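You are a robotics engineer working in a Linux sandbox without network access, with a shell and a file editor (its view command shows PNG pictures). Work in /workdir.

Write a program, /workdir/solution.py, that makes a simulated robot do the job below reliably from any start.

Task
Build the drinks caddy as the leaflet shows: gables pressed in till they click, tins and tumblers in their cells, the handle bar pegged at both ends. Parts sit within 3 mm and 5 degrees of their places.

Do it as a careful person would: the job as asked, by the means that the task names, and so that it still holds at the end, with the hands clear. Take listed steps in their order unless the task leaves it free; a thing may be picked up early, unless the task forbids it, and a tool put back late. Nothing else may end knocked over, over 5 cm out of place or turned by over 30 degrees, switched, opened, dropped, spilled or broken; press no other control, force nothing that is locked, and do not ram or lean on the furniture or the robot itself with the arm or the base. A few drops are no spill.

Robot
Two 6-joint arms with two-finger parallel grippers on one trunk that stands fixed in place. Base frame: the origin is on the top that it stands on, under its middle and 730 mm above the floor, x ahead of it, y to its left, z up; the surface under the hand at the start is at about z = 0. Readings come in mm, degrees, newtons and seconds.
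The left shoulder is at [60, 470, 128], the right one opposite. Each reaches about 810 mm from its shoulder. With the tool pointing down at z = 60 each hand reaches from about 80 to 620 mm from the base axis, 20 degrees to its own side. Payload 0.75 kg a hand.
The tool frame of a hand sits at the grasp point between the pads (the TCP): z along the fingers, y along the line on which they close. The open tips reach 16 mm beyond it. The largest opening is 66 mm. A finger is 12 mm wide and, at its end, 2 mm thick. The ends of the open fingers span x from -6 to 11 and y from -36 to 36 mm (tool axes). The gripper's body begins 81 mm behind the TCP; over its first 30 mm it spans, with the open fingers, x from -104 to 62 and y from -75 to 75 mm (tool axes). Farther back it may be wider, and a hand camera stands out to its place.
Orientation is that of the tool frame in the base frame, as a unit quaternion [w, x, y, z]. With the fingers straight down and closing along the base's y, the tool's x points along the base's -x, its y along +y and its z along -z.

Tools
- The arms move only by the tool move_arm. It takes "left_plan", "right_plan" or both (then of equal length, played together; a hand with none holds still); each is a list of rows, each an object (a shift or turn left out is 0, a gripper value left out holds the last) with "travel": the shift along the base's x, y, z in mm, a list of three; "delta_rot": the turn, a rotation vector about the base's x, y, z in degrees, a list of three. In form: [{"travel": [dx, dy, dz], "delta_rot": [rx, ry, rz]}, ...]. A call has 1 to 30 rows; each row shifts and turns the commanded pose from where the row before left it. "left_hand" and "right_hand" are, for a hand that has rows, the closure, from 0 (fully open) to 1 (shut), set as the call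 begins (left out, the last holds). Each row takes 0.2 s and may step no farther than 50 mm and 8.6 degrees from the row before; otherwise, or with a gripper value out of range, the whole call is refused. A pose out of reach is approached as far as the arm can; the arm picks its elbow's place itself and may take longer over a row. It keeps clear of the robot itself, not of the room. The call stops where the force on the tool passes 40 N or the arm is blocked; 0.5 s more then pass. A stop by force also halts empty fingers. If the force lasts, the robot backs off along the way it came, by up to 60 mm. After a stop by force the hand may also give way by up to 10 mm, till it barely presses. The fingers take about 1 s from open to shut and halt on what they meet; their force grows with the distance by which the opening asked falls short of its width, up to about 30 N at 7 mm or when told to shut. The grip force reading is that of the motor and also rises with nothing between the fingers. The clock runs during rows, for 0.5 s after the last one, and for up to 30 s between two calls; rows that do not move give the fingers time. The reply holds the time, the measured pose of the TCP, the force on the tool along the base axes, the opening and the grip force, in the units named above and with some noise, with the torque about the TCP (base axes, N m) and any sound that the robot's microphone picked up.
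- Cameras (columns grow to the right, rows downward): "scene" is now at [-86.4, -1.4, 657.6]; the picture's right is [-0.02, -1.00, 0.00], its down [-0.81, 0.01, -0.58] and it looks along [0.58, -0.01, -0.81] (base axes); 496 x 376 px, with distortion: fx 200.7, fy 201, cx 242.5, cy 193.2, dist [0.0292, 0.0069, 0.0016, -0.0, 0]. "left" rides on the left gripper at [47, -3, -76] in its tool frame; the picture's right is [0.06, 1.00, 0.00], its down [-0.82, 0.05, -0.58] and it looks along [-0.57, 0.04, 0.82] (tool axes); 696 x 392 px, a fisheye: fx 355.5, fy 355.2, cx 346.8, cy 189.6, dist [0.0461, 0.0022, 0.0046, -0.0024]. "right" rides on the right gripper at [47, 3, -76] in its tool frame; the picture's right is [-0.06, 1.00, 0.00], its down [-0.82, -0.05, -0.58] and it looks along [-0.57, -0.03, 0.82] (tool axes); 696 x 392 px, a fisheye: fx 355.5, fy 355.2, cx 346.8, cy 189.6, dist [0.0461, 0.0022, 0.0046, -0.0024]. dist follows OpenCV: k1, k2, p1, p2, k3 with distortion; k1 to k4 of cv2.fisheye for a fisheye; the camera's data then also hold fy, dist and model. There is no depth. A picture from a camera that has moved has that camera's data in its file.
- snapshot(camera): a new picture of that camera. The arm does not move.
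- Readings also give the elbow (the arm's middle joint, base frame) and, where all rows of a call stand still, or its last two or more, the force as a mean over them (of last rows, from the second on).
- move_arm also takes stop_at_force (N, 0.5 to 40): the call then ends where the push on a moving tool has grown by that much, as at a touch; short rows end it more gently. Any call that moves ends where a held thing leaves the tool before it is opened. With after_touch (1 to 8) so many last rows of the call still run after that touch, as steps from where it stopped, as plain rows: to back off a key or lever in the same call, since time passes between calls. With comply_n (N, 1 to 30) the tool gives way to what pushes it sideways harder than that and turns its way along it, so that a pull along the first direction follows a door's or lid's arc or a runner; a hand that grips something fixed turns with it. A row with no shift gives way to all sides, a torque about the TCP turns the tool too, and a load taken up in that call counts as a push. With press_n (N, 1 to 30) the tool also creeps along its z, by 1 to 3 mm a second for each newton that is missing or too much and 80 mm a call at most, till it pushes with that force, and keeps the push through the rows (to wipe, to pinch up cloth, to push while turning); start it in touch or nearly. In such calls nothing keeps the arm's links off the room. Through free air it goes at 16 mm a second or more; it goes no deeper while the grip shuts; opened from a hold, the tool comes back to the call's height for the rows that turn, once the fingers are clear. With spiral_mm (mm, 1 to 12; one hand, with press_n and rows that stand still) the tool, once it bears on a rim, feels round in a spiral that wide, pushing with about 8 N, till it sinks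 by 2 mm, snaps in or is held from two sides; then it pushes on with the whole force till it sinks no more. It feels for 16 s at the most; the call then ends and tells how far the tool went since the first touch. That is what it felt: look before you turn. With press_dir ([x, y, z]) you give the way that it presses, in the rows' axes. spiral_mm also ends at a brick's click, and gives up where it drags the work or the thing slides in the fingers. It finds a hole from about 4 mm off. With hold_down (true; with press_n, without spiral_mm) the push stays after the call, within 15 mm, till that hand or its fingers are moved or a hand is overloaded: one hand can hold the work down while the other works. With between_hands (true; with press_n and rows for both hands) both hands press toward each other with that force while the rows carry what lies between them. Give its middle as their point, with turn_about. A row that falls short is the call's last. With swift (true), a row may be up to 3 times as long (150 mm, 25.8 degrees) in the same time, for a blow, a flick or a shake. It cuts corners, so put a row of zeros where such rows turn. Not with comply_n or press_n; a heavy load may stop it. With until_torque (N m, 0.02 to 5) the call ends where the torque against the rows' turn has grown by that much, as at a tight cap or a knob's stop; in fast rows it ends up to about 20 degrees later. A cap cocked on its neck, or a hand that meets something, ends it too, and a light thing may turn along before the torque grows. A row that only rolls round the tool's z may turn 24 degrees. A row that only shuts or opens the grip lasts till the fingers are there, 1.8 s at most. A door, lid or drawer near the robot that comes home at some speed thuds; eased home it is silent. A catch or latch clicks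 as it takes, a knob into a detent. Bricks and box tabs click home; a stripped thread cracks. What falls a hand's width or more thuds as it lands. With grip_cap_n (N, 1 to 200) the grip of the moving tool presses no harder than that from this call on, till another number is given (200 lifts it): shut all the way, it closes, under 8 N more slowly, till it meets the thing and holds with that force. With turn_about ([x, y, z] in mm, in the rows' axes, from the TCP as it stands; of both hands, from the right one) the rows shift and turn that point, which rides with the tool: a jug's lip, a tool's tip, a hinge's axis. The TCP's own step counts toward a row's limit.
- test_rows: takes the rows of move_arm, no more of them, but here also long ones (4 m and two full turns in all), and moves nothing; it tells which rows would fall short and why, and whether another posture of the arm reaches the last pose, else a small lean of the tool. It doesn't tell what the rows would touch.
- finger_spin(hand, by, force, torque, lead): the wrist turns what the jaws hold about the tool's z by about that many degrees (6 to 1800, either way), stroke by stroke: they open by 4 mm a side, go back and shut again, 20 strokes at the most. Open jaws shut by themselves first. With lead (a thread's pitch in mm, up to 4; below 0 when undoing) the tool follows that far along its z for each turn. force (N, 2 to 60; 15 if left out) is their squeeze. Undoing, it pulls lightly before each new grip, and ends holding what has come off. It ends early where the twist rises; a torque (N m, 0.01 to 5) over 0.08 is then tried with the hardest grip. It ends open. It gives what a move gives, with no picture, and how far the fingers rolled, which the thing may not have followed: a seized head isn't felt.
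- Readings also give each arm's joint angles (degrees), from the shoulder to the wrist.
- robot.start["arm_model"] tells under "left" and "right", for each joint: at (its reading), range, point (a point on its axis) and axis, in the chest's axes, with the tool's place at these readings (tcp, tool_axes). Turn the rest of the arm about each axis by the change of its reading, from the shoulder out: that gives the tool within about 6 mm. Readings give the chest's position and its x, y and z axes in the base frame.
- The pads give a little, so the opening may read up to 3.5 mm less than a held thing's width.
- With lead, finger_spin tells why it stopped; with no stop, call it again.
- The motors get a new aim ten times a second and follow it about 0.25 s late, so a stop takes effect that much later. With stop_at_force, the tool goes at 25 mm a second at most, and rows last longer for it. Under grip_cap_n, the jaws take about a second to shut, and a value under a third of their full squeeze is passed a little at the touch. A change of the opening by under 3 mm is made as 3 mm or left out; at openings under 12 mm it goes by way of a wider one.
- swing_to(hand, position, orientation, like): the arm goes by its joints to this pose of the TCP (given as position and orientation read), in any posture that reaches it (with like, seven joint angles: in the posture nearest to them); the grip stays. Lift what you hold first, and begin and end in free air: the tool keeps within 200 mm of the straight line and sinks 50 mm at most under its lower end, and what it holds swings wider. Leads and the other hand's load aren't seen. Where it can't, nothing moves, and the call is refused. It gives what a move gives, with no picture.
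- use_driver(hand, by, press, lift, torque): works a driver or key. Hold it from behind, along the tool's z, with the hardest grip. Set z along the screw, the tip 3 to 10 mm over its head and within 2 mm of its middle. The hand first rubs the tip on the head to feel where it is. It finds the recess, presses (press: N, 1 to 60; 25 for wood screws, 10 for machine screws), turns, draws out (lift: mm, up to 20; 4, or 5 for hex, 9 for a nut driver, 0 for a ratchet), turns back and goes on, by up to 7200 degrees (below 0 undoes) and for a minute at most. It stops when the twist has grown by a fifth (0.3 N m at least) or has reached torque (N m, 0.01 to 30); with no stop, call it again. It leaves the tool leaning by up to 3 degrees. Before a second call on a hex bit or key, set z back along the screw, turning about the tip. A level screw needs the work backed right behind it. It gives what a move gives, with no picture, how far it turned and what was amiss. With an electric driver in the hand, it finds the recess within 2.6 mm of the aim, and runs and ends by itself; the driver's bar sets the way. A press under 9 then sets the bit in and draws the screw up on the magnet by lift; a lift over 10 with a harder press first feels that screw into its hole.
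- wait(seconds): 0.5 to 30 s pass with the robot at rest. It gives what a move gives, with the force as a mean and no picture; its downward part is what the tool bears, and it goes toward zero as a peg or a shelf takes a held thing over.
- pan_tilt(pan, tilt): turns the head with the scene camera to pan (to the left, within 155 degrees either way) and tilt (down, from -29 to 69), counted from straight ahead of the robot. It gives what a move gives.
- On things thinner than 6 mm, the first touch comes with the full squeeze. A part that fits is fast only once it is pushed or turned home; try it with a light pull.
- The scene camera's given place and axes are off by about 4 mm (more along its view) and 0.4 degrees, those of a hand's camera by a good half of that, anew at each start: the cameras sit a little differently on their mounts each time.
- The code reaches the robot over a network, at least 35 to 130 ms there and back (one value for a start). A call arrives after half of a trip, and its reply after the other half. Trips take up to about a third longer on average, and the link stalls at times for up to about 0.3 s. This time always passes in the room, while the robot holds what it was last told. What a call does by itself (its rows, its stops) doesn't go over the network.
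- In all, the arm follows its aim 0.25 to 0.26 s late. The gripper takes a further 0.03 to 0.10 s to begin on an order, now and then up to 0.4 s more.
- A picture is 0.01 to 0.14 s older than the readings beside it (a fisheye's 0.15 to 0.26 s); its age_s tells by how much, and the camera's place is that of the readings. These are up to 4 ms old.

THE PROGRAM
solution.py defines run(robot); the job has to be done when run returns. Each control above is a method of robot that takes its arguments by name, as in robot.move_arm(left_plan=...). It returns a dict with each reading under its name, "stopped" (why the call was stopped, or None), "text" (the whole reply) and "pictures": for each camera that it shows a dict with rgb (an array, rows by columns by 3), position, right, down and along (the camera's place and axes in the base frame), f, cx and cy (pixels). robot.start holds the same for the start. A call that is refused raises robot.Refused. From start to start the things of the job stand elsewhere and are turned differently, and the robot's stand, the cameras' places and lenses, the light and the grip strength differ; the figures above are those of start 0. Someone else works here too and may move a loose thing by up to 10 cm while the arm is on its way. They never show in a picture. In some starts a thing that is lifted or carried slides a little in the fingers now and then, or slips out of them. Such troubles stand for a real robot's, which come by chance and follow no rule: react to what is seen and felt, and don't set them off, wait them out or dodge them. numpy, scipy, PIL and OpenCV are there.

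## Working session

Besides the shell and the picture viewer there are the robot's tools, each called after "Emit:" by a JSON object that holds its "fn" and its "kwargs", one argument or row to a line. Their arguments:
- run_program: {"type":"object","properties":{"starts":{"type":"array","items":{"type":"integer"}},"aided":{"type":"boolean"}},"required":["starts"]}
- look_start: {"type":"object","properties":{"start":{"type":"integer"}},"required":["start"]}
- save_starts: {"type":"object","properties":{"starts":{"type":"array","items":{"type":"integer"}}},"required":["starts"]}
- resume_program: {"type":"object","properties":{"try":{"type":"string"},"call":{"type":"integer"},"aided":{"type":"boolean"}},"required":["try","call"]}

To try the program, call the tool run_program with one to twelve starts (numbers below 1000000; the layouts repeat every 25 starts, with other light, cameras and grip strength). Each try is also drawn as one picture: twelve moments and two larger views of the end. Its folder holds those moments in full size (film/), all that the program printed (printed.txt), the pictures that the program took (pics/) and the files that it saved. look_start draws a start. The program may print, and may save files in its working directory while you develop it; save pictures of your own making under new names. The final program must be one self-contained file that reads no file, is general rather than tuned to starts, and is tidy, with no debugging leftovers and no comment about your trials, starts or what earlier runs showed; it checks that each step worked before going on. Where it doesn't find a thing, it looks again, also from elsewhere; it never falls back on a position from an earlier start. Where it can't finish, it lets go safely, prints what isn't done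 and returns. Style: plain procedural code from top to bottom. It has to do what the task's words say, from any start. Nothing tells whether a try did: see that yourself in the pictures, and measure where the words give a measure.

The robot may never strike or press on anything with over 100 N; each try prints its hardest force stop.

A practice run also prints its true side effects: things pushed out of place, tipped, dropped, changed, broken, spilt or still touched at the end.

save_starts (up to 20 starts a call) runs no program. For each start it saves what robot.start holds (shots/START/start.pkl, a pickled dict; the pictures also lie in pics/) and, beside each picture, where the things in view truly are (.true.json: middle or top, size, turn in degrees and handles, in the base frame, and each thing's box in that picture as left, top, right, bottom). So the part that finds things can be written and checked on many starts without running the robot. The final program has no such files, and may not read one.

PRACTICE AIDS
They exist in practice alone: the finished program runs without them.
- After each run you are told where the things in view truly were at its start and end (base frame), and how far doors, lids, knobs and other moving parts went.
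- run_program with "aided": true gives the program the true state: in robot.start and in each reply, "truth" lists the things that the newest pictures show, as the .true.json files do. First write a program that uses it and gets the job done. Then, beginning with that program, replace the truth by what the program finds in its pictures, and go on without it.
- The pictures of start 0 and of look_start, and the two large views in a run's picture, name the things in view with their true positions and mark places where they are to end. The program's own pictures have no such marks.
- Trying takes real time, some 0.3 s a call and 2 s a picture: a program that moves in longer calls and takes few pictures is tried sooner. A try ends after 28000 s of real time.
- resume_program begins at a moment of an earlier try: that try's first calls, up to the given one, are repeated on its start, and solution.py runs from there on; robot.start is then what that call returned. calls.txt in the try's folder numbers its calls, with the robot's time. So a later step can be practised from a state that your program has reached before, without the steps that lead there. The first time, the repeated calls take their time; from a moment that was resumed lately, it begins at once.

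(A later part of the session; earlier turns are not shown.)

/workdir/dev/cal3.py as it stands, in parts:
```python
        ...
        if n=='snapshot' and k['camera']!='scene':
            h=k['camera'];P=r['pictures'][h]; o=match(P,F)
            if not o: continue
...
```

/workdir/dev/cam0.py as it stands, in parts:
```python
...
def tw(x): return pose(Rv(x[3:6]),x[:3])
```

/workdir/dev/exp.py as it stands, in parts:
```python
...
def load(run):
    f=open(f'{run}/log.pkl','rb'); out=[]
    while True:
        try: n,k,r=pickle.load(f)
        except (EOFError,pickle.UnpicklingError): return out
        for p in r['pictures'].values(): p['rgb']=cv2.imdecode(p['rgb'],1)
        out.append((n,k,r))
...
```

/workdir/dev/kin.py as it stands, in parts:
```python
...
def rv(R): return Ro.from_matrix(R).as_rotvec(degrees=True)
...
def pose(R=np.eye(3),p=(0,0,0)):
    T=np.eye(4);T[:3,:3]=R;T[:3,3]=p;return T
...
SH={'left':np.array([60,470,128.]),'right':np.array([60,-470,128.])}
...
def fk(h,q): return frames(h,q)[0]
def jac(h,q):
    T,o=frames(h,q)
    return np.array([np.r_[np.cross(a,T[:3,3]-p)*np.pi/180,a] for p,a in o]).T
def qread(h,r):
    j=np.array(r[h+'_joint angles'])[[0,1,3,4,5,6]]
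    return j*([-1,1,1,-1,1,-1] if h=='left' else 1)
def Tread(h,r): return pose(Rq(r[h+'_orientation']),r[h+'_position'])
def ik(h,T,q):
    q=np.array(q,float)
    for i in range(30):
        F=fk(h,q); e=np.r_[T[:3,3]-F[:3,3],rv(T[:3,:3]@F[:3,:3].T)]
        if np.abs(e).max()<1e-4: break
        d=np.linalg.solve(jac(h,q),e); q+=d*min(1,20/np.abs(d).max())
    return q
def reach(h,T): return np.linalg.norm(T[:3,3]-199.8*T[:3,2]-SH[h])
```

```bash
cd /workdir/dev; cat > fr2.py <<'E'
from exp import *
from cam0 import tw
from scipy.optimize import least_squares
np.set_printoptions(suppress=True,linewidth=200,precision=2)
import sys
for run in sys.argv[1:]:
  L=load(run)
  for h in SH:
    rows=[]
    for i,(n,k,r) in enumerate(L):
        if n=='move_arm' and h+'_plan' in k and len(k[h+'_plan'])>3:
            q=ik(h,Tread(h,r),qread(h,r)); C=L[i+1][1]['cmd']; qc=ik(h,C,q); row=k[h+'_plan'][0]
            v=np.linalg.solve(jac(h,qc),np.r_[row['travel'],row['delta_rot']])
            rows.append((q,C,v,k[h+'_plan'][-1]=={}))
    print(run,h,len(rows))
    for name,m in [('joint',[0,0,1]),('base',[1,0,0]),('tool',[0,1,0]),('all',[1,1,1])]:
        def f(x): return np.concatenate([(q-ik(h,pose(p=x[:3]*m[0])@C@tw(x[3:9]*m[1]),q)-m[2]*x[9:15]+x[15:21]*np.tanh(v/.3))*(np.abs(v)>.3) for q,C,v,s in rows]+[x*.01])
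        r=least_squares(f,np.zeros(21),max_nfev=4); x=r.x; print('  ',name,r.fun[:-21].reshape(-1,6).std(0),'base',x[:3],'tool',x[3:9],'c',x[9:15],'w',x[15:])
    if h=='right' and run.endswith('2'):
        for q,C,v,s in rows: T=fk(h,q); print(q.round(0),'v',v.round(1),'dp',(T[:3,3]-C[:3,3]).round(1),'dr',rv(T[:3,:3]@C[:3,:3].T).round(1))
E
python3 fr2.py ../runs/005_start2
```

```text
../runs/005_start2 left 24
   joint [0.37 0.41 0.61 0.7  0.49 0.5 ] base [0. 0. 0.] tool [0. 0. 0. 0. 0. 0.] c [-0.04  0.48 -0.64 -0.34  0.62 -0.  ] w [0.19 0.76 0.35 0.28 0.15 0.16]
   base [0.38 0.44 0.61 0.71 0.52 0.45] base [ 0.06 -1.02  2.22] tool [-0.  0. -0. -0. -0.  0.] c [-0. -0.  0.  0.  0. -0.] w [0.16 0.81 0.48 0.32 0.13 0.12]
   tool [0.27 0.47 0.55 0.27 0.33 0.37] base [0. 0. 0.] tool [-0.91 -0.77 -4.89  0.61 -0.57 -0.07] c [ 0.  0. -0. -0. -0.  0.] w [0.32 0.91 0.54 0.25 0.12 0.21]
   all [0.15 0.28 0.33 0.14 0.17 0.21] base [-0.87 -1.65  4.66] tool [ 1.01  0.44 -0.87  0.71 -0.91  0.04] c [ 0.05  1.04 -0.33  0.02  0.59  0.04] w [0.23 0.88 0.41 0.25 0.2  0.3 ]
../runs/005_start2 right 23
   joint [0.26 0.64 1.03 0.53 1.09 0.36] base [0. 0. 0.] tool [0. 0. 0. 0. 0. 0.] c [-0.24  0.23  0.18  0.44  0.37 -0.11] w [ 0.09  0.85  0.54 -0.1   0.13  0.03]
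   base [0.25 0.62 0.86 0.55 1.02 0.31] base [ 2.63 -1.94  1.36] tool [ 0.  0.  0.  0. -0.  0.] c [0. 0. 0. 0. 0. 0.] w [ 0.13  0.83  0.53 -0.18  0.09  0.02]
   tool [0.19 0.33 0.24 0.27 0.3  0.25] base [0. 0. 0.] tool [-0.35 -0.68 -3.75 -0.87 -0.3   0.24] c [ 0. -0.  0. -0.  0.  0.] w [0.16 1.02 0.77 0.08 0.27 0.09]
   all [0.11 0.29 0.16 0.13 0.17 0.19] base [-0.21  0.68  5.06] tool [ 0.2  -0.35 -0.78 -1.11 -0.65  0.06] c [ 0.03  0.74  0.42 -0.14  0.32  0.06] w [0.17 0.94 0.65 0.14 0.34 0.16]
[ 22. -21.  99.   0. 102.  22.] v [-5.4 -2.6  1.2  0.   1.3 -5.3] dp [2.8 2.1 4.3] dr [ 0.5 -0.2 -0.1]
[ 48.   7.  93.  19.  77. -34.] v [ 1.4  4.2 -3.3  1.6 -0.5 -6.4] dp [-2.3 -5.3  2.9] dr [-0.   1.4 -0.2]
[60. 33. 59. 16. 94. 30.] v [ 0.9  4.8 -7.3  1.   3.9  8.8] dp [ 0.1 -3.8  2. ] dr [ 0.2 -0.1 -0.6]
[62. 21. 71. 16. 84. 53.] v [ 1.1 -4.2  3.5 -0.8 -2.8  8.1] dp [  1.2   0.2 -10.3] dr [-1.1  0.6 -0.3]
[56. 37. 56. 27. 89. 55.] v [-1.9  6.9 -7.6  3.5  2.9  1.6] dp [-2.1 -2.1  0.7] dr [ 0.  -0.5 -0.5]
[75. 14. 92. -7. 63. 62.] v [ 4.8 -3.4  5.7 -8.3 -3.3  5.1] dp [ 0.5 -1.5 -7.6] dr [-0.9  0.3 -0.2]
[ 85.  38.  45. -11. 101.  79.] v [  1.6  11.3 -21.4  -0.5  14.2   2.5] dp [ 0.4 -2.6  0.3] dr [ 0.1 -0.6  0.4]
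[ 85.  26.  75. -20.  76.  98.] v [-0.  -3.3  7.9 -3.9 -6.9  7.1] dp [ -2.2  -1.6 -11.3] dr [-1.5 -0.4  0.4]
[71. 31. 63. -3. 86. 25.] v [-1.3  2.  -3.4  1.1  3.  -8.4] dp [-3.4 -3.1  1.7] dr [ 0.4  0.5 -0. ]
[70. 13. 89.  1. 68. 23.] v [-1.1 -8.9 11.5  2.3 -7.8 -1.7] dp [-2.4  0.2 -7.8] dr [-1.   1.   0.3]
[ 68.   3. 105.   2.  54.  27.] v [-0.7 -4.8  7.1  0.9 -6.4  2.2] dp [-1.6 -0.1 -5.1] dr [-0.7  0.6  0.7]
[ 67.  39.  47.  -8. 102. -19.] v [  0.5   6.9 -11.7  -3.2   7.8  -7.6] dp [ 0.  -2.4  1.4] dr [ 0.   1.3 -0.7]
[ 49.  25.  61.  10.  97. -42.] v [-5.1 -1.7  0.3  5.   1.3 -6.1] dp [  1.6   1.9 -10.5] dr [-1.1  2.4 -0.2]
[ 44.  33.  56.  19.  99. -68.] v [-1.6  4.  -3.5  2.9  2.1 -8.4] dp [-2.4 -0.7  1.9] dr [-0.6  1.6 -0.1]
[69. 36. 52.  0. 97. 49.] v [ 1.5  2.6 -4.1 -0.5  3.2  8.6] dp [-0.2 -3.7  1.9] dr [0.3 0.2 0.1]
[ 52.  11.  90.  10.  67. -68.] v [ -2.3  -0.9   1.    2.8  -0.3 -10.8] dp [-0.3  0.4 -6.4] dr [-1.9  2.4  0.5]
[ 53.  19.  76.   5.  81. -60.] v [ 0.3  5.5 -8.4 -1.6  7.8  3.7] dp [-0.7 -4.5  3.3] dr [-0.5  1.6 -0. ]
[65. 30. 63.  0. 91. 27.] v [ 0.8  1.6 -2.2  0.5  1.7  8.2] dp [-0.1 -3.7  1.9] dr [0.6 0.4 0. ]
[71. 21. 71.  4. 84. 49.] v [ 2.5 -3.5  2.5  0.7 -2.4  7.5] dp [ 2.4  0.5 -9.5] dr [-1.1  0.5 -0.1]
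[ 55.  31.  51.   8. 103. -28.] v [-1.5  2.3 -3.9 -0.6  2.9 -9.1] dp [-2.7 -1.3  2.4] dr [ 0.   1.6 -0.2]
[60. 22. 65. 14. 92. 30.] v [ 0.9 -1.6  1.9  0.3 -1.9  8.4] dp [ 2.3  0.3 -9.8] dr [-1.1  1.  -0.3]
[60.  3. 82. -0. 94. 59.] v [-1.  -2.   0.3 -0.   1.7  6.1] dp [ 1.2  3.9 -3.1] dr [-0.1 -0.1  0.5]
[ 22. -21.  99.   1. 102.  22.] v [-6.8 -1.2 -0.  -0.   1.2 -6.8] dp [2.5 0.6 5. ] dr [ 0.8 -0.1  0.1]
```

```bash
mkdir -p /workdir/src; cd /workdir; cat > src/a_base.py <<'E'
"""Builds the drinks caddy. Lengths are in mm, angles in degrees, poses are 4 x 4 matrices."""
import itertools
import math
from types import SimpleNamespace as Record

import cv2
import numpy as np
from scipy import ndimage
from scipy.optimize import least_squares
from scipy.spatial.transform import Rotation

HANDS = ("left", "right")
OTHER = {"left": "right", "right": "left"}
UP = np.array([0.0, 0.0, 1.0])
DOWN = np.diag([-1.0, 1.0, -1.0])


class Trouble(Exception):
    """A step did not work."""


# ---------------------------------------------------------------- poses

def rx(a):
    c, s = math.cos(math.radians(a)), math.sin(math.radians(a))
    return np.array([[1, 0, 0], [0, c, -s], [0, s, c]])


def ry(a):
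    c, s = math.cos(math.radians(a)), math.sin(math.radians(a))
    return np.array([[c, 0, s], [0, 1, 0], [-s, 0, c]])


def rz(a):
    c, s = math.cos(math.radians(a)), math.sin(math.radians(a))
    return np.array([[c, -s, 0], [s, c, 0], [0, 0, 1]])


def turn(vector):
    return cv2.Rodrigues(np.radians(np.asarray(vector, float)))[0]


def turn_vector(R):
    return Rotation.from_matrix(R).as_rotvec(degrees=True)


def pose(p=(0, 0, 0), R=None):
    T = np.eye(4)
    T[:3, 3] = p
    if R is not None:
        T[:3, :3] = R
    return T


def twist(x):
    return pose(x[:3], turn(x[3:6]))


def inverse(T):
    return pose(-T[:3, :3].T @ T[:3, 3], T[:3, :3].T)


def apply(T, points):
    return np.asarray(points, float) @ T[:3, :3].T + T[:3, 3]


def shifted(T, by):
    return pose(T[:3, 3] + by, T[:3, :3])


def gap(A, B):
    """Shift and turn, in base axes, that lead from pose A to pose B."""
    return np.r_[B[:3, 3] - A[:3, 3], turn_vector(B[:3, :3] @ A[:3, :3].T)]


def moved(T, step):
    return pose(T[:3, 3] + step[:3], turn(step[3:]) @ T[:3, :3])


def norm(v):
    return float(np.linalg.norm(v))


def unit(v):
    return v / np.maximum(np.linalg.norm(v, axis=-1, keepdims=True), 1e-9)


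def heading(v):
    return math.degrees(math.atan2(v[1], v[0]))


def wrap(angle, period=360):
    return (angle + period / 2) % period - period / 2


def lean(T):
    return math.degrees(math.acos(min(1.0, max(-1.0, T[2, 2]))))


# ---------------------------------------------------------------- the arms' geometry

SHOULDER = {"left": np.array([60.0, 470.0, 128.0]), "right": np.array([60.0, -470.0, 128.0])}
ELBOW = np.array([59.55, 0.0, 300.0])
FOREARM, WRIST_TO_TCP = 300.0, 199.8
JOINT_SIGNS = {"left": np.array([-1, 1, 1, -1, 1, -1]), "right": np.ones(6)}
JOINT_LOW = np.array([-170, -99, 27, -168, 8, -168])
JOINT_HIGH = np.array([170, 65, 170, 168, 122, 168])


def chain(hand, q):
    """The tool's pose, and a point on and the direction of each joint's axis."""
    R0 = rz(q[0])
    R1 = R0 @ ry(q[1])
    R2 = R1 @ ry(q[2])
    R3 = R2 @ rz(q[3])
    R5 = R3 @ ry(q[4]) @ rz(q[5])
    shoulder = SHOULDER[hand]
    elbow = shoulder + R1 @ ELBOW
    wrist = elbow + FOREARM * R2[:, 2]
    points = np.array([shoulder, shoulder, elbow, wrist, wrist, wrist])
    axes = np.array([UP, R0[:, 1], R0[:, 1], R2[:, 2], R3[:, 1], R5[:, 2]])
    return pose(wrist + WRIST_TO_TCP * R5[:, 2], R5), points, axes


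def forward(hand, q):
    return chain(hand, q)[0]


def jacobian(hand, q):
    """The tool's shift and turn for one degree of each joint."""
    T, points, axes = chain(hand, q)
    return np.hstack([np.radians(np.cross(axes, T[:3, 3] - points)), axes]).T


def solve_joints(hand, T):
    """Joint angles for a tool pose, elbow up; None beyond the arm's length."""
    w = T[:3, 3] - WRIST_TO_TCP * T[:3, 2] - SHOULDER[hand]
    upper, kink = norm(ELBOW), math.atan2(ELBOW[0], ELBOW[2])
    cosine = (w @ w - upper ** 2 - FOREARM ** 2) / (2 * upper * FOREARM)
    if abs(cosine) >= 1:
        return None
    bend = math.acos(cosine)
    raised = math.atan2(math.hypot(w[0], w[1]), w[2]) - math.atan2(FOREARM * math.sin(bend), upper + FOREARM * cosine)
    q = [heading(w), math.degrees(raised - kink), math.degrees(bend + kink)]
    M = (rz(q[0]) @ ry(q[1] + q[2])).T @ T[:3, :3]
    return np.array(q + [heading(M[:2, 2]), lean(M), heading([-M[2, 0], M[2, 1]])])


def read_joints(hand, reading):
    """Joint angles as the motors tell them, sharpened by the finer position reading."""
    q = np.array(reading[hand + "_joint angles"])[[0, 1, 3, 4, 5, 6]] * JOINT_SIGNS[hand]
    w, x, y, z = reading[hand + "_orientation"]
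    T = pose(reading[hand + "_position"], Rotation.from_quat([x, y, z, w]).as_matrix())
    weights = np.array([8, 8, 8, 20, 20, 20.0])
    A = np.vstack([jacobian(hand, q) * weights[:, None], 20 * np.eye(6)])
    b = np.r_[gap(forward(hand, q), T) * weights, np.zeros(6)]
    return q + np.linalg.lstsq(A, b, rcond=None)[0]
E
cat > src/b_motion.py <<'E'


# ---------------------------------------------------------------- moving
#
# Each joint rests somewhere in a band round its command: it trails by its friction and hangs by its
# share of the weight. The commands lead by that much, and a Kalman filter learns the amounts:
# sag (6), friction (6) and the error of the book-kept command (6).

SAG = np.array([0.0, 0.65, 0.15, 0.0, 0.3, 0.0])
FRICTION = np.array([0.22, 0.95, 0.6, 0.2, 0.28, 0.2])
LAG_SPREAD = np.r_[0.03, 0.3, 0.2, 0.05, 0.15, 0.03, 0.06, 0.25, 0.15, 0.06, 0.08, 0.06, 1.5, 1.5, 2, 0.1, 0.1, 0.1]
FULL_OPENING = 66.0


def new_arm(hand, reading):
    q = read_joints(hand, reading)
    start = forward(hand, q)
    return Record(hand=hand, q=q, command=pose(start[:3, 3] + [0, 0, 4], start[:3, :3] @ turn(turn_vector(start[:3, :3].T @ DOWN).clip(-1, 1))),
                  lag=np.r_[SAG, FRICTION, np.zeros(6)], lag_cov=np.diag(LAG_SPREAD ** 2), side=np.zeros(6),
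                  offsets=np.zeros(6), mount=np.eye(4), opening=reading[hand + "_grip_width"],
                  force=np.zeros(3), holds=None, grip=None)


def tool(arm):
    """Where the tool truly is."""
    return forward(arm.hand, arm.q + arm.offsets)


def take_reading(job, reading):
    job.reading = reading
    for arm in job.arms.values():
        arm.q = read_joints(arm.hand, reading)
        arm.opening = reading[arm.hand + "_grip_width"]
        arm.force = np.array(reading[arm.hand + "_force"])
    return reading


def weight_share(q):
    """How the weight's lever on each joint compares with that at a middling reach."""
    lever = 0.55 * math.sin(math.radians(q[1] + 11)) + 0.45 * math.sin(math.radians(q[1] + q[2]))
    return np.array([1, lever / 0.75, 1, 1, 1, 1])


def command_for(arm, q, side):
    """The command under which the joints come to rest at q, when they get there from that side."""
    lead = (side * arm.lag[6:12] - arm.lag[:6]) * weight_share(q)
    return moved(forward(arm.hand, q + lead), -arm.lag[12:])


def learn_lag(arm, sliding, noise):
    """Updates the lag model from the joints that were sliding when the arm came to rest."""
    aimed = solve_joints(arm.hand, moved(arm.command, arm.lag[12:]))
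    if aimed is None:
        return
    share = weight_share(arm.q)
    arm.lag_cov += np.diag((0.12 * LAG_SPREAD) ** 2)
    H = np.hstack([np.diag(share), -np.diag(share * arm.side), np.linalg.inv(jacobian(arm.hand, arm.q))])
    miss = wrap(arm.q - aimed) - H[:, :12] @ arm.lag[:12]
    spread = np.where(sliding, noise * np.array([1, 1.5, 1.5, 1, 1, 1]), 3 * FRICTION)
    gain = arm.lag_cov @ H.T @ np.linalg.inv(H @ arm.lag_cov @ H.T + np.diag(spread ** 2))
    arm.lag = arm.lag + gain @ miss
    arm.lag[6:12] = arm.lag[6:12].clip(0.3 * FRICTION, 2.5 * FRICTION)
    arm.lag_cov = arm.lag_cov - gain @ H @ arm.lag_cov


def send(job, arm, commands, still=0, **options):
    """Plays a list of commanded poses; returns the last reading."""
    rows, last = [], arm.command
    for command in commands:
        step = gap(last, command)
        count = int(max(norm(step[:3]) / 49, norm(step[3:]) / 8.5)) + 1
        rows += [step / count] * count
        last = command
    rows += [np.zeros(6)] * still
    for first in range(0, len(rows), 30):
        batch = rows[first:first + 30]
        plan = [{"travel": row[:3].tolist(), "delta_rot": row[3:].tolist()} for row in batch]
        reading = take_reading(job, job.robot.move_arm(**{arm.hand + "_plan": plan}, **options))
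        for row in batch:
            arm.command = moved(arm.command, row)
        if reading["stopped"]:
            lose_command(arm)
            break
    return reading


def lose_command(arm):
    """After a stop, the command lies about where the tool is."""
    arm.command = forward(arm.hand, arm.q)
    arm.lag[12:] = 0
    arm.lag_cov[12:, :] = arm.lag_cov[:, 12:] = 0
    arm.lag_cov[12:, 12:] = np.diag([6, 6, 8, 1, 1, 1.0]) ** 2


def line(A, B, pace):
    """Poses from A to B, a row apart, that ease in and out."""
    step = gap(A, B)
    size = max(norm(step[:3]) / pace, norm(step[3:]) / min(7.5, pace / 3))
    count = math.ceil(size) + (2 if size > 1 else 0)
    speeds = np.minimum(1, np.minimum(np.arange(1, count + 1) / 2, np.arange(count, 0, -1) ** 2 / 6))
    return [moved(A, step * share) for share in np.cumsum(speeds) / speeds.sum()]


def follow(job, arm, path, still=2, free=True, **options):
    """Leads the tool through true poses. With free, it touches nothing and the lag is learnt."""
    commands, before, sliding = [], arm.q, np.zeros(6, bool)
    for T in path:
        q = solve_joints(arm.hand, T)
        if q is None:
            raise Trouble(f"a pose is out of the {arm.hand} arm's reach")
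        q = q - arm.offsets
        change = wrap(q - before)
        sliding = np.abs(change) > 0.025
        arm.side = np.where(sliding, np.sign(change), arm.side)
        commands.append(command_for(arm, q, arm.side))
        before = q
    start = arm.q
    reading = send(job, arm, commands, still, **options)
    if free and still and not reading["stopped"]:
        learn_lag(arm, sliding & (np.abs(arm.q - start) > 0.08), 0.05 + 0.03 * min(3, np.abs(change).max()))
    return reading


def go(job, arm, target, pace=35, **options):
    return follow(job, arm, line(tool(arm), target, pace), **options)


def settle(job, arm, target, within=0.5, tries=4):
    """Goes to a pose in free air and corrects till the tool is there."""
    for _ in range(tries):
        miss = gap(tool(arm), target)
        if norm(miss[:3]) < within and norm(miss[3:]) < within * 0.7:
            return True
        if go(job, arm, target, pace=20)["stopped"]:
            return False
    return norm(gap(tool(arm), target)[:3]) < 2 * within


def set_opening(job, arm, width, still=3, **options):
    closure = min(1.0, max(0.0, 1 - width / FULL_OPENING))
    return send(job, arm, [], still, **{arm.hand + "_hand": closure}, **options)
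E
cat > dev/dbg.py <<'E'
import pickle,time,sys,os
import numpy as np, cv2
np.set_printoptions(suppress=True,linewidth=200,precision=2)
class Log:
    def __init__(s,robot):
        s.r=robot; s.f=open('log.pkl','wb'); s.start=robot.start; s.Refused=robot.Refused; s.n=0
        s.put('start',{},robot.start)
    def put(s,n,k,r):
        r=dict(r); r['pictures']={c:dict(p,rgb=cv2.imencode('.png',p['rgb'],[cv2.IMWRITE_PNG_COMPRESSION,1])[1]) for c,p in r.get('pictures',{}).items()}
        pickle.dump((n,k,r),s.f); s.f.flush()
    def note(s,**k): s.put('note',k,{})
    def __getattr__(s,n):
        def f(**k):
            r=getattr(s.r,n)(**k); s.put(n,k,r); s.n+=1
            return r
        return f
def load(run):
    f=open(f'{run}/log.pkl','rb'); out=[]
    while True:
        try: n,k,r=pickle.load(f)
        except (EOFError,pickle.UnpicklingError): return out
        for p in r['pictures'].values(): p['rgb']=cv2.imdecode(p['rgb'],1)
        out.append((n,k,r))
def source(parts=None):
    d='/workdir/src/'
    return ''.join(open(d+f).read() for f in sorted(os.listdir(d)) if f.endswith('.py') and (parts is None or f[0] in parts))
def sheet(ims,cols,name,scale=1):
    ims=[cv2.resize(i,None,fx=scale,fy=scale,interpolation=cv2.INTER_AREA if scale<1 else cv2.INTER_CUBIC) for i in ims]
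    H=max(i.shape[0] for i in ims); W=max(i.shape[1] for i in ims)
    ims=[np.pad(i,((0,H-i.shape[0]),(0,W-i.shape[1]),(0,0))) for i in ims]
    while len(ims)%cols: ims.append(0*ims[0])
    cv2.imwrite('/workdir/v/'+name+'.png',np.vstack([np.hstack(ims[i:i+cols]) for i in range(0,len(ims),cols)])[...,::-1])
E
cat > solution.py <<'E'
import sys; sys.path.insert(0,'/workdir/dev')
from dbg import *
exec(source('ab'))
def cam_pose(target,dist,yaw,tilt):
    R=rz(yaw)@ry(-tilt)@DOWN
    c=np.array(target)-dist*(R@np.array([-0.5,0,0.866]))
    return pose(c-R@np.array([47,0,-76.]),R)
def run(robot):
    robot=Log(robot)
    job=Record(robot=robot,arms={h:new_arm(h,robot.start) for h in HANDS})
    L,R=job.arms['left'],job.arms['right']
    L.offsets=np.array([0.73,-0.07,-0.14,-1.58,0.9,0.03]); R.offsets=np.array([-0.69,-0.21,0.12,1.51,-0.07,-2.66])
    def G(a,T,prec=False,**k):
        r=go(job,a,T,**k); s=f'{a.hand[0]} {gap(T,tool(a))} {r["stopped"] or ""}'
        if prec:
            for i in range(2): go(job,a,T); s+=f' > {gap(T,tool(a))[:3]}'
        print(s, a.force, a.opening)
    def S(c,tag,**k):
        robot.note(tag=tag,tools={h:tool(a) for h,a in job.arms.items()},**k); robot.snapshot(camera=c)
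    home={'left':pose([280,380,280],DOWN),'right':pose([280,-380,280],DOWN)}
    for h in HANDS: G(job.arms[h],home[h])
    for w in (66,50,40,30,20,12,6,0):
        set_opening(job,L,w,5); S('left',f'open{w}',w=L.opening); set_opening(job,R,w,5); S('right',f'open{w}',w=R.opening)
    set_opening(job,R,66,5)
    def show(A,B,name,p,yaw,top,cz,views):
        sg=1 if A is L else -1
        Rg=rz(yaw)@DOWN
        set_opening(job,A,26,5)
        G(A,pose([p[0],p[1],top+70],Rg),True); S(A.hand,name+'_above')
        G(A,pose([p[0],p[1],top-12],Rg),pace=20); S(A.hand,name+'_around')
        set_opening(job,A,0,6); print('grip',A.opening,job.reading[A.hand+'_gripper_force'],A.force); S(A.hand,name+'_shut')
        G(A,pose([p[0],p[1],top+60],Rg),pace=15); S(A.hand,name+'_lift')
        G(A,pose([p[0],p[1],240],Rg))
        C=np.array([270,sg*70,cz]); H=pose([270,sg*70,240],DOWN)
        G(A,H,True); S(A.hand,name+'_held')
        for d,yb,tilt,ya,dx,dz in views:
            G(A,pose(H[:3,3],rz(ya)@DOWN))
            G(B,cam_pose(C+[dx,0,dz],d,sg*90+yb,tilt)); S(B.hand,name+'_view')
        G(B,home[B.hand])
        G(A,pose([p[0],p[1],240],Rg)); G(A,pose([p[0],p[1],top+25],Rg),True)
        G(A,pose([p[0],p[1],top-12],Rg),pace=6,free=False)
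        set_opening(job,A,26,5); G(A,pose([p[0],p[1],240],Rg))
    show(L,R,'divider',(325,269),-6,71,220,[(260,0,60,0,0,0),(180,0,60,0,33,-10),(180,0,60,0,-60,0),(220,0,35,0,0,0),(230,0,60,-60,0,-10),(200,0,60,-90,0,-20),(200,0,75,-90,0,-20)])
    show(L,R,'gable',(333.5,358.5),-6,168,170,[(330,0,60,0,0,0),(180,0,60,0,33,-60),(180,0,60,0,-60,-30),(190,0,60,0,0,50),(230,0,60,-60,0,-50),(200,0,60,-90,0,-60)])
    G(L,home['left']); set_opening(job,L,66,5)
    show(R,L,'middle',(292,-236),87,60,225,[(280,0,60,0,0,0),(180,0,60,0,33,0),(200,0,75,0,33,0),(230,0,65,60,0,0),(220,0,65,90,0,0)])
    show(R,L,'side',(247,-233.5),87,60,225,[(320,0,60,0,0,0),(180,0,60,0,66,0),(200,0,75,0,66,0),(230,0,65,60,0,0),(240,0,65,90,0,0)])
    show(R,L,'peg',(340,-268),87,66,225,[(170,0,60,0,0,0),(150,0,60,60,0,0)])
E
```

```text
(no output)
```

Emit:
{"fn": "run_program", "kwargs": {
  "starts": [2]
}}

```text
start 2: the program ran to its end; ended at 353 s after 232 calls; force stops 1, the hardest at 43 N; side effects: none; picture: runs/006_start2/film.png
truly, at the start (base frame, mm): caddy floor middle [283.0, 25.0, 6.0], turned -92.0 degrees; divider middle [329.0, 314.0, 41.0], turned -96.0 degrees; side rail middle [202.0, -231.0, 35.0], turned -93.0 degrees; handle peg middle [372.0, -210.0, 26.0], turned -68.0 degrees; divider middle [325.0, 269.0, 41.0], turned -96.0 degrees; side rail middle [247.0, -233.0, 35.0], turned -93.0 degrees; handle peg middle [340.0, -268.0, 40.0], turned 87.0 degrees; middle rail middle [292.0, -236.0, 35.0], turned -93.0 degrees; handle bar middle [407.0, 47.0, 8.0], turned -89.0 degrees; orange powder tin middle [509.0, 313.0, 44.0], turned -83.0 degrees; steel tumbler middle [484.0, -56.0, 42.0], turned 22.0 degrees; lemon powder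 tin middle [469.0, 234.0, 44.0], turned -17.0 degrees; steel tumbler middle [429.0, -144.0, 42.0], turned 75.0 degrees; berry powder tin middle [544.0, 400.0, 44.0], turned 131.0 degrees; steel tumbler middle [566.0, -322.0, 42.0], turned 78.0 degrees; gable middle [338.0, 403.0, 89.0], turned -96.0 degrees
truly, at the end (base frame, mm): caddy floor middle [283.0, 26.0, 6.0], turned -91.0 degrees; divider middle [329.0, 315.0, 41.0], turned -96.0 degrees; side rail middle [226.0, -2.0, 40.0], turned -144.0 degrees; handle peg middle [372.0, -210.0, 26.0], turned -68.0 degrees; divider middle [326.0, 270.0, 41.0], turned -96.0 degrees; side rail middle [244.0, -235.0, 25.0], turned -93.0 degrees; handle peg middle [369.0, -72.0, 57.0], turned 75.0 degrees; middle rail middle [324.0, -12.0, 47.0], turned -132.0 degrees; handle bar middle [407.0, 47.0, 8.0], turned -89.0 degrees; orange powder tin middle [509.0, 313.0, 44.0], turned -83.0 degrees; steel tumbler middle [511.0, -48.0, 42.0], turned -6.0 degrees; lemon powder tin middle [469.0, 234.0, 44.0], turned -17.0 degrees; steel tumbler middle [429.0, -144.0, 42.0], turned 75.0 degrees; berry powder tin middle [544.0, 400.0, 44.0], turned 131.0 degrees; steel tumbler middle [566.0, -322.0, 42.0], turned 78.0 degrees; gable middle [339.0, 411.0, 89.0], turned -96.0 degrees
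0.52 -1.19  0.19 -0.16  0.23 -0.45]  [-5.2 -6.6 -5.2] 26.3
r [ 0.08  0.57 -1.02  0.18  0.    0.02]  > [-0.71 -0.14  0.23] > [-0.61 -0.04  0.56] [-2.5 -5.4 -1.9] 26.3
r [ 2.1   3.1   6.67  0.84 -0.64  0.22]  [ 0.9  0.5 14.5] 26.3
grip 11.8 33.4 [-8.5 -2.  27.3]
r [-1.16 -0.98 -4.55 -0.55  0.72 -0.24]  [  1.    0.  -10.9] 4.8
r [-0.05 -0.53 -3.15 -0.27  0.49 -0.4 ]  [  0.7   0.8 -10. ] 4.8
r [-0.3   2.31 -8.66 -1.03 -0.56 -0.09]  > [-1.21  0.91 -1.02] > [-0.13  1.13 -2.11] [ -6.5 -11.3 -10.9] 4.8
r [ 0.81  0.25  2.07  0.23 -0.17  0.02]  [ 1.6  6.6 -4.5] 4.8
l [-1.16  1.17  0.23  0.11  0.2  -0.26]  [-6.2  4.3 -2.2] 65.9
r [-0.18  2.24 -2.71  0.06  0.12 -0.06]  [ 0.3 -1.8 -1.5] 4.8
l [ 0.18 -0.13 -2.63  0.11  0.03 -0.04]  [-7.2  7.5 -1.1] 65.9
r [ 2.7  -2.52 -2.81 -1.04 -0.38  0.04]  [ 5.4 10.3 -2.7] 4.8
l [ 1.36 -0.73 -0.06  0.   -0.06  0.23]  [ 0.1 -1.3  3.9] 65.9
r [-0.87  0.45  9.04  1.74  0.28  0.21]  [ 2.4  2.9 -3.1] 4.8
l [ 0.05  0.09 -0.48  0.11  0.03 -0.13]  [ 7.8 -6.3 -0.4] 65.9
r [-0.54 -0.75  1.39  0.21  0.85  0.  ]  [1.4 1.  2.9] 4.8
l [ 0.55 -0.1  -0.42  0.18  0.09  0.06]  [ 6.4 -9.3 -0.9] 65.9
l [-0.5  -0.31  1.29 -0.03 -0.68  0.18]  [-6.   2.7 -6.8] 65.9
r [ 0.91 -1.19  0.46  0.22  0.63  0.11]  [4.8 7.5 3.7] 4.8
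r [-1.79 -0.73  0.49 -0.11  0.59  0.07]  > [-1.7   0.27 -0.67] > [-1.03  1.56  1.39] [-3.7 -6.8 -2.1] 4.8
r [-2.13  1.67  0.74  0.61  0.32 -0.37]  [-0.1  2.  11.1] 4.8
r [-3.58  0.83 -0.14  0.62  0.52  0.36]  [-1.5 -0.5 -4.9] 25.9
r [-2.64  0.98 -0.22  0.23  0.34  0.08]  > [-0.7   1.82  0.66] > [-0.84  0.82 -0.31] [0.6 1.6 4.4] 25.9
r [-0.99  0.15  0.78  0.26  0.29 -0.07]  [0.6 1.  3. ] 25.9
grip 0.0 26.1 [-1.5 -0.2  2.6]
r [-0.83  0.13  0.84  0.59  0.06 -0.45]  [-0.5  0.6 -7.1] 0.0
r [-0.52  1.98  0.83  0.17  0.32  0.09]  [-5.3 -5.1 -5.7] 0.0
r [-0.56  0.4   2.34  0.27 -0.98  0.05]  > [-0.96  1.23  2.47] > [-0.81  1.27  2.63] [ -6.  -10.6  -6.7] 0.0
r [-0.68  1.43  2.7   0.57 -0.66  0.07]  [-5.3 -9.3 -5.8] 0.0
l [-0.15  1.4  -2.33  0.06  0.04 -0.17]  [-6.6  7.5 -1.3] 65.9
r [-0.88 -0.12 -2.78  0.22  1.06 -0.05]  [2.6 6.1 5.4] 0.0
l [-0.62  0.18 -1.51  0.06 -0.09  0.12]  [-4.4  8.1 -1.9] 65.9
l [ 0.42 -0.67  2.77 -0.09 -0.22  0.1 ]  [-6.4  2.6 -7.5] 65.9
r [ 1.1   0.49 -0.57  0.44  0.15 -0.24]  [6.9 6.  4.5] 0.0
r [-0.97  0.97  1.41  0.37  0.42 -0.3 ]  > [-1.04  1.14 -0.24] > [-1.26  0.84  0.07] [ 5.4  4.5 -0.8] 0.0
r [ 0.35  1.13  0.51  0.22  0.11 -0.04]  [0.8 1.8 4. ] 0.0
r [-1.05  0.83 -0.29  0.13  0.44  0.08]  [-0.3 -0.5 -5.4] 25.9
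```

```bash
cd /workdir; cat -n runs/006_start2/printed.txt | cut -c1-150 | sed -n '1,34p;62,100p'; python3 - <<'E'
import sys; sys.path.insert(0,'/workdir/dev')
from dbg import *
L=load('runs/006_start2'); D={}
for i,(n,k,r) in enumerate(L):
    if n=='note': D.setdefault(k['tag'],[]).append(list(L[i+1][2]['pictures'].values())[0]['rgb'][::-1,::-1])
    if r.get('stopped'): print(i,r['stopped'],r['text'][:300])
print({k:len(v) for k,v in D.items()})
sheet(D['divider_view'][:6]+D['gable_view'][:6],3,'a',.9)
sheet([D[a+b][0] for a in ('divider','gable','middle','side') for b in ('_around','_shut','_held')],3,'b',.7)
E
```

```text
     1	l [ 1.53  0.27 -0.47 -0.06  0.55  0.04]  [ 7.5 -4.3  4.9] 65.9
     2	r [ 0.21 -0.79  0.42 -0.19  0.3   0.16]  [7.5 3.3 3.4] 65.9
     3	l [-1.49 -2.47  2.39 -0.58 -0.34  0.26]  > [-0.04 -1.38  1.53] > [ 0.21  0.26 -0.31] [-5.4  4.2  0. ] 25.9
     4	l [-0.38  1.54 -1.72  0.23  0.16  0.09]  [2.1 0.4 4.4] 25.9
     5	grip 5.2 33.1 [1.5 0.1 7.3]
     6	l [ 0.72  1.01 -0.47 -0.09 -0.18 -0.01]  [ 0.5 -0.9 -5.7] 5.2
     7	l [ 0.22 -0.04  0.74 -0.12 -0.15 -0.14]  [ 0.8  0.  -7. ] 5.2
     8	l [ 0.42 -1.24 -2.74  0.47 -0.11 -0.18]  > [ 0.04 -1.27 -1.09] > [1.08 0.04 1.13] [  7.4 -14.9   6.2] 5.2
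     9	l [ 0.22 -0.32  1.15 -0.12 -0.23  0.12]  [  5.9 -10.7   3.3] 5.2
    10	r [-0.6  -0.17  1.9  -0.11 -0.09  0.21]  [-5.2 -5.  -2.4] 65.9
    11	l [ 0.57 -0.73 -3.78  0.13  0.35  0.14]  [-0.5  0.3  2.9] 5.2
    12	r [-0.42  0.16 -3.24  0.04  0.29 -0.01]  [-4.8 -7.5 -1.4] 65.9
    13	l [ 0.5   0.07  2.38 -0.24 -0.07 -0.03]  [ 0.2  0.2 -6. ] 5.2
    14	r [-0.78  0.14 -2.86 -0.62  0.28  0.07]  [ 5.4  8.  -0.2] 65.9
    15	l [-0.4   0.48 -0.59  0.05 -0.1  -0.04]  [ 0.5 -1.9  5.5] 5.2
    16	r [ 1.54 -0.31  0.26  0.4  -0.11 -0.3 ]  [-5.7 -8.4 -5.1] 65.9
    17	l [-0.89 -0.57  0.95 -0.14  0.44 -0.36]  [-4.7  7.3 -2.6] 5.2
    18	r [ 1.35 -0.83 -3.04 -0.12  0.17 -0.3 ]  [-1.6 -1.4  0.8] 65.9
    19	l [-1.36 -0.28  1.46 -0.28  0.72 -0.07]  [  6.7 -13.    6.6] 5.2
    20	r [ 1.41 -0.06  0.57  0.13  0.01  0.11]  [-3.4 -7.5 -0.8] 65.9
    21	l [-1.46 -0.07  1.77 -0.29  0.71 -0.07]  [  6.2 -11.8   4.2] 5.2
    22	r [ 0.61 -0.27  0.72 -0.33  0.09 -0.04]  [-0.4  0.7  4.4] 65.9
    23	r [-1.13  0.17  1.19  0.2  -0.53 -0.37]  [-6.2 -1.1 -7.1] 65.9
    24	l [-0.62 -0.15  0.92 -0.04 -0.   -0.14]  [ 7.9 -7.7  4. ] 5.2
    25	l [ 0.15  0.63  1.88 -0.01 -0.07  0.27]  > [-0.68  0.05  0.67] > [-0.8   0.12  0.93] [-6.8  4.2 -1.9] 5.2
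    26	l [ 0.31  0.36  0.91 -0.11 -0.11  0.17]  [ 0.8 -2.1  4.5] 5.2
    27	l [ 0.32 -1.13  0.54 -0.2  -0.23 -0.21]  [ 0.2 -0.9 -5.9] 26.3
    28	l [ 1.1   0.34  1.03 -0.16 -0.24  0.01]  > [-0.32 -0.13  0.02] > [-0.24 -0.57 -0.73] [ 2.3 -0.4  4.7] 26.3
    29	l [-0.67  0.02  2.71  0.04 -0.21  0.24]  [-0.4 -1.4  4.4] 26.3
    30	grip 4.1 32.7 [-1.6 -0.4  7.7]
    31	l [-0.21 -0.43 -0.29 -0.03  0.04 -0.05]  [ 0.7 -0.8 -6.5] 4.1
    32	l [-0.22  0.18 -0.43 -0.03  0.14 -0.22]  [-0.1 -1.1 -5.9] 4.1
    33	l [ 0.58 -0.61 -2.01  0.26 -0.06 -0.13]  > [-0.84  1.01  0.56] > [ 0.68 -1.33 -0.35] [-7.2 13.8 -8.6] 4.1
    34	l [-0.02 -0.06 -0.26  0.06  0.09  0.15]  [  7.1 -14.5   4.8] 4.1
    62	r [-0.34  0.28  1.37  0.08 -0.5   0.13]  [-3.7 -5.9 -1.9] 5.2
    63	l [ 1.19 -0.5   2.16 -0.21 -0.1   0.06]  [-0.4 -2.   5.2] 65.9
    64	r [-1.31  0.39 -2.26  0.2   0.68 -0.29]  [-0.3  2.2  2.8] 5.2
    65	l [ 0.61 -0.47  0.26 -0.1   0.05  0.19]  [ 7.3 -7.3 -2.1] 65.9
    66	r [ 0.05  0.44 -1.19 -0.26  0.39  0.07]  [-1.5 -4.7 -2.3] 5.2
    67	l [-0.34  0.79  1.4  -0.07 -0.18 -0.  ]  [-4.8  7.4 -1.7] 65.9
    68	l [ 0.72 -0.18  2.67 -0.13 -0.7   0.23]  [-6.4  1.9 -7.7] 65.9
    69	r [ 1.6   0.68 -0.16  0.22  0.11 -0.07]  [6.8 7.2 4.2] 5.2
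    70	r [-1.51  0.62  1.52  0.21  0.34  0.13]  > [-1.17 -0.36 -0.51] > [-1.34  1.27 -0.6 ] [-2.2 -5.  -1.2] 5.2
    71	r [ 0.77  2.14 12.06  1.45 -0.67 -0.06]  [-4.7 -2.5 25.6] 5.2
    72	r [-0.52 -1.19  0.19 -0.16  0.23 -0.45]  [-5.2 -6.6 -5.2] 26.3
    73	r [ 0.08  0.57 -1.02  0.18  0.    0.02]  > [-0.71 -0.14  0.23] > [-0.61 -0.04  0.56] [-2.5 -5.4 -1.9] 26.3
    74	r [ 2.1   3.1   6.67  0.84 -0.64  0.22]  [ 0.9  0.5 14.5] 26.3
    75	grip 11.8 33.4 [-8.5 -2.  27.3]
    76	r [-1.16 -0.98 -4.55 -0.55  0.72 -0.24]  [  1.    0.  -10.9] 4.8
    77	r [-0.05 -0.53 -3.15 -0.27  0.49 -0.4 ]  [  0.7   0.8 -10. ] 4.8
    78	r [-0.3   2.31 -8.66 -1.03 -0.56 -0.09]  > [-1.21  0.91 -1.02] > [-0.13  1.13 -2.11] [ -6.5 -11.3 -10.9] 4.8
    79	r [ 0.81  0.25  2.07  0.23 -0.17  0.02]  [ 1.6  6.6 -4.5] 4.8
    80	l [-1.16  1.17  0.23  0.11  0.2  -0.26]  [-6.2  4.3 -2.2] 65.9
    81	r [-0.18  2.24 -2.71  0.06  0.12 -0.06]  [ 0.3 -1.8 -1.5] 4.8
    82	l [ 0.18 -0.13 -2.63  0.11  0.03 -0.04]  [-7.2  7.5 -1.1] 65.9
    83	r [ 2.7  -2.52 -2.81 -1.04 -0.38  0.04]  [ 5.4 10.3 -2.7] 4.8
    84	l [ 1.36 -0.73 -0.06  0.   -0.06  0.23]  [ 0.1 -1.3  3.9] 65.9
    85	r [-0.87  0.45  9.04  1.74  0.28  0.21]  [ 2.4  2.9 -3.1] 4.8
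    86	l [ 0.05  0.09 -0.48  0.11  0.03 -0.13]  [ 7.8 -6.3 -0.4] 65.9
    87	r [-0.54 -0.75  1.39  0.21  0.85  0.  ]  [1.4 1.  2.9] 4.8
    88	l [ 0.55 -0.1  -0.42  0.18  0.09  0.06]  [ 6.4 -9.3 -0.9] 65.9
    89	l [-0.5  -0.31  1.29 -0.03 -0.68  0.18]  [-6.   2.7 -6.8] 65.9
    90	r [ 0.91 -1.19  0.46  0.22  0.63  0.11]  [4.8 7.5 3.7] 4.8
    91	r [-1.79 -0.73  0.49 -0.11  0.59  0.07]  > [-1.7   0.27 -0.67] > [-1.03  1.56  1.39] [-3.7 -6.8 -2.1] 4.8
    92	r [-2.13  1.67  0.74  0.61  0.32 -0.37]  [-0.1  2.  11.1] 4.8
    93	r [-3.58  0.83 -0.14  0.62  0.52  0.36]  [-1.5 -0.5 -4.9] 25.9
    94	r [-2.64  0.98 -0.22  0.23  0.34  0.08]  > [-0.7   1.82  0.66] > [-0.84  0.82 -0.31] [0.6 1.6 4.4] 25.9
    95	r [-0.99  0.15  0.78  0.26  0.29 -0.07]  [0.6 1.  3. ] 25.9
    96	grip 0.0 26.1 [-1.5 -0.2  2.6]
    97	r [-0.83  0.13  0.84  0.59  0.06 -0.45]  [-0.5  0.6 -7.1] 0.0
    98	r [-0.52  1.98  0.83  0.17  0.32  0.09]  [-5.3 -5.1 -5.7] 0.0
    99	r [-0.56  0.4   2.34  0.27 -0.98  0.05]  > [-0.96  1.23  2.47] > [-0.81  1.27  2.63] [ -6.  -10.6  -6.7] 0.0
   100	r [-0.68  1.43  2.7   0.57 -0.66  0.07]  [-5.3 -9.3 -5.8] 0.0
159 stopped in row 9 (left hand): the force on the tool passed its limit at 43 N (the readings are from after the stop); the commanded pose is now the measured one t: 164.5
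left_position: [336.6, 357.9, 176.4]
left_orientation: [0.028, 0.063, 0.998, 0.003]
left_force: [-1.6, 0.9, 3.8]
left_ft_torque: [0.06, 0.05, -0.04]
left_grip_width: 2.2
left_gripper_force: 32.7
left_joint angles: [23.0, -12.3, 0.0, 113.5, -1.5, 76.0, 16.1]
left_elbow: [55.2, 471.9, 433.8]

{'open66': 2, 'open50': 2, 'open40': 2, 'open30': 2, 'open20': 2, 'open12': 2, 'open6': 2, 'open0': 2, 'divider_above': 1, 'divider_around': 1, 'divider_shut': 1, 'divider_lift': 1, 'divider_held': 1, 'divider_view': 7, 'gable_above': 1, 'gable_around': 1, 'gable_shut': 1, 'gable_lift': 1, 'gable_held': 1, 'gable_view': 6, 'middle_above': 1, 'middle_around': 1, 'middle_shut': 1, 'middle_lift': 1, 'middle_held': 1, 'middle_view': 5, 'side_above': 1, 'side_around': 1, 'side_shut': 1, 'side_lift': 1, 'side_held': 1, 'side_view': 5, 'peg_above': 1, 'peg_around': 1, 'peg_shut': 1, 'peg_lift': 1, 'peg_held': 1, 'peg_view': 2}
```

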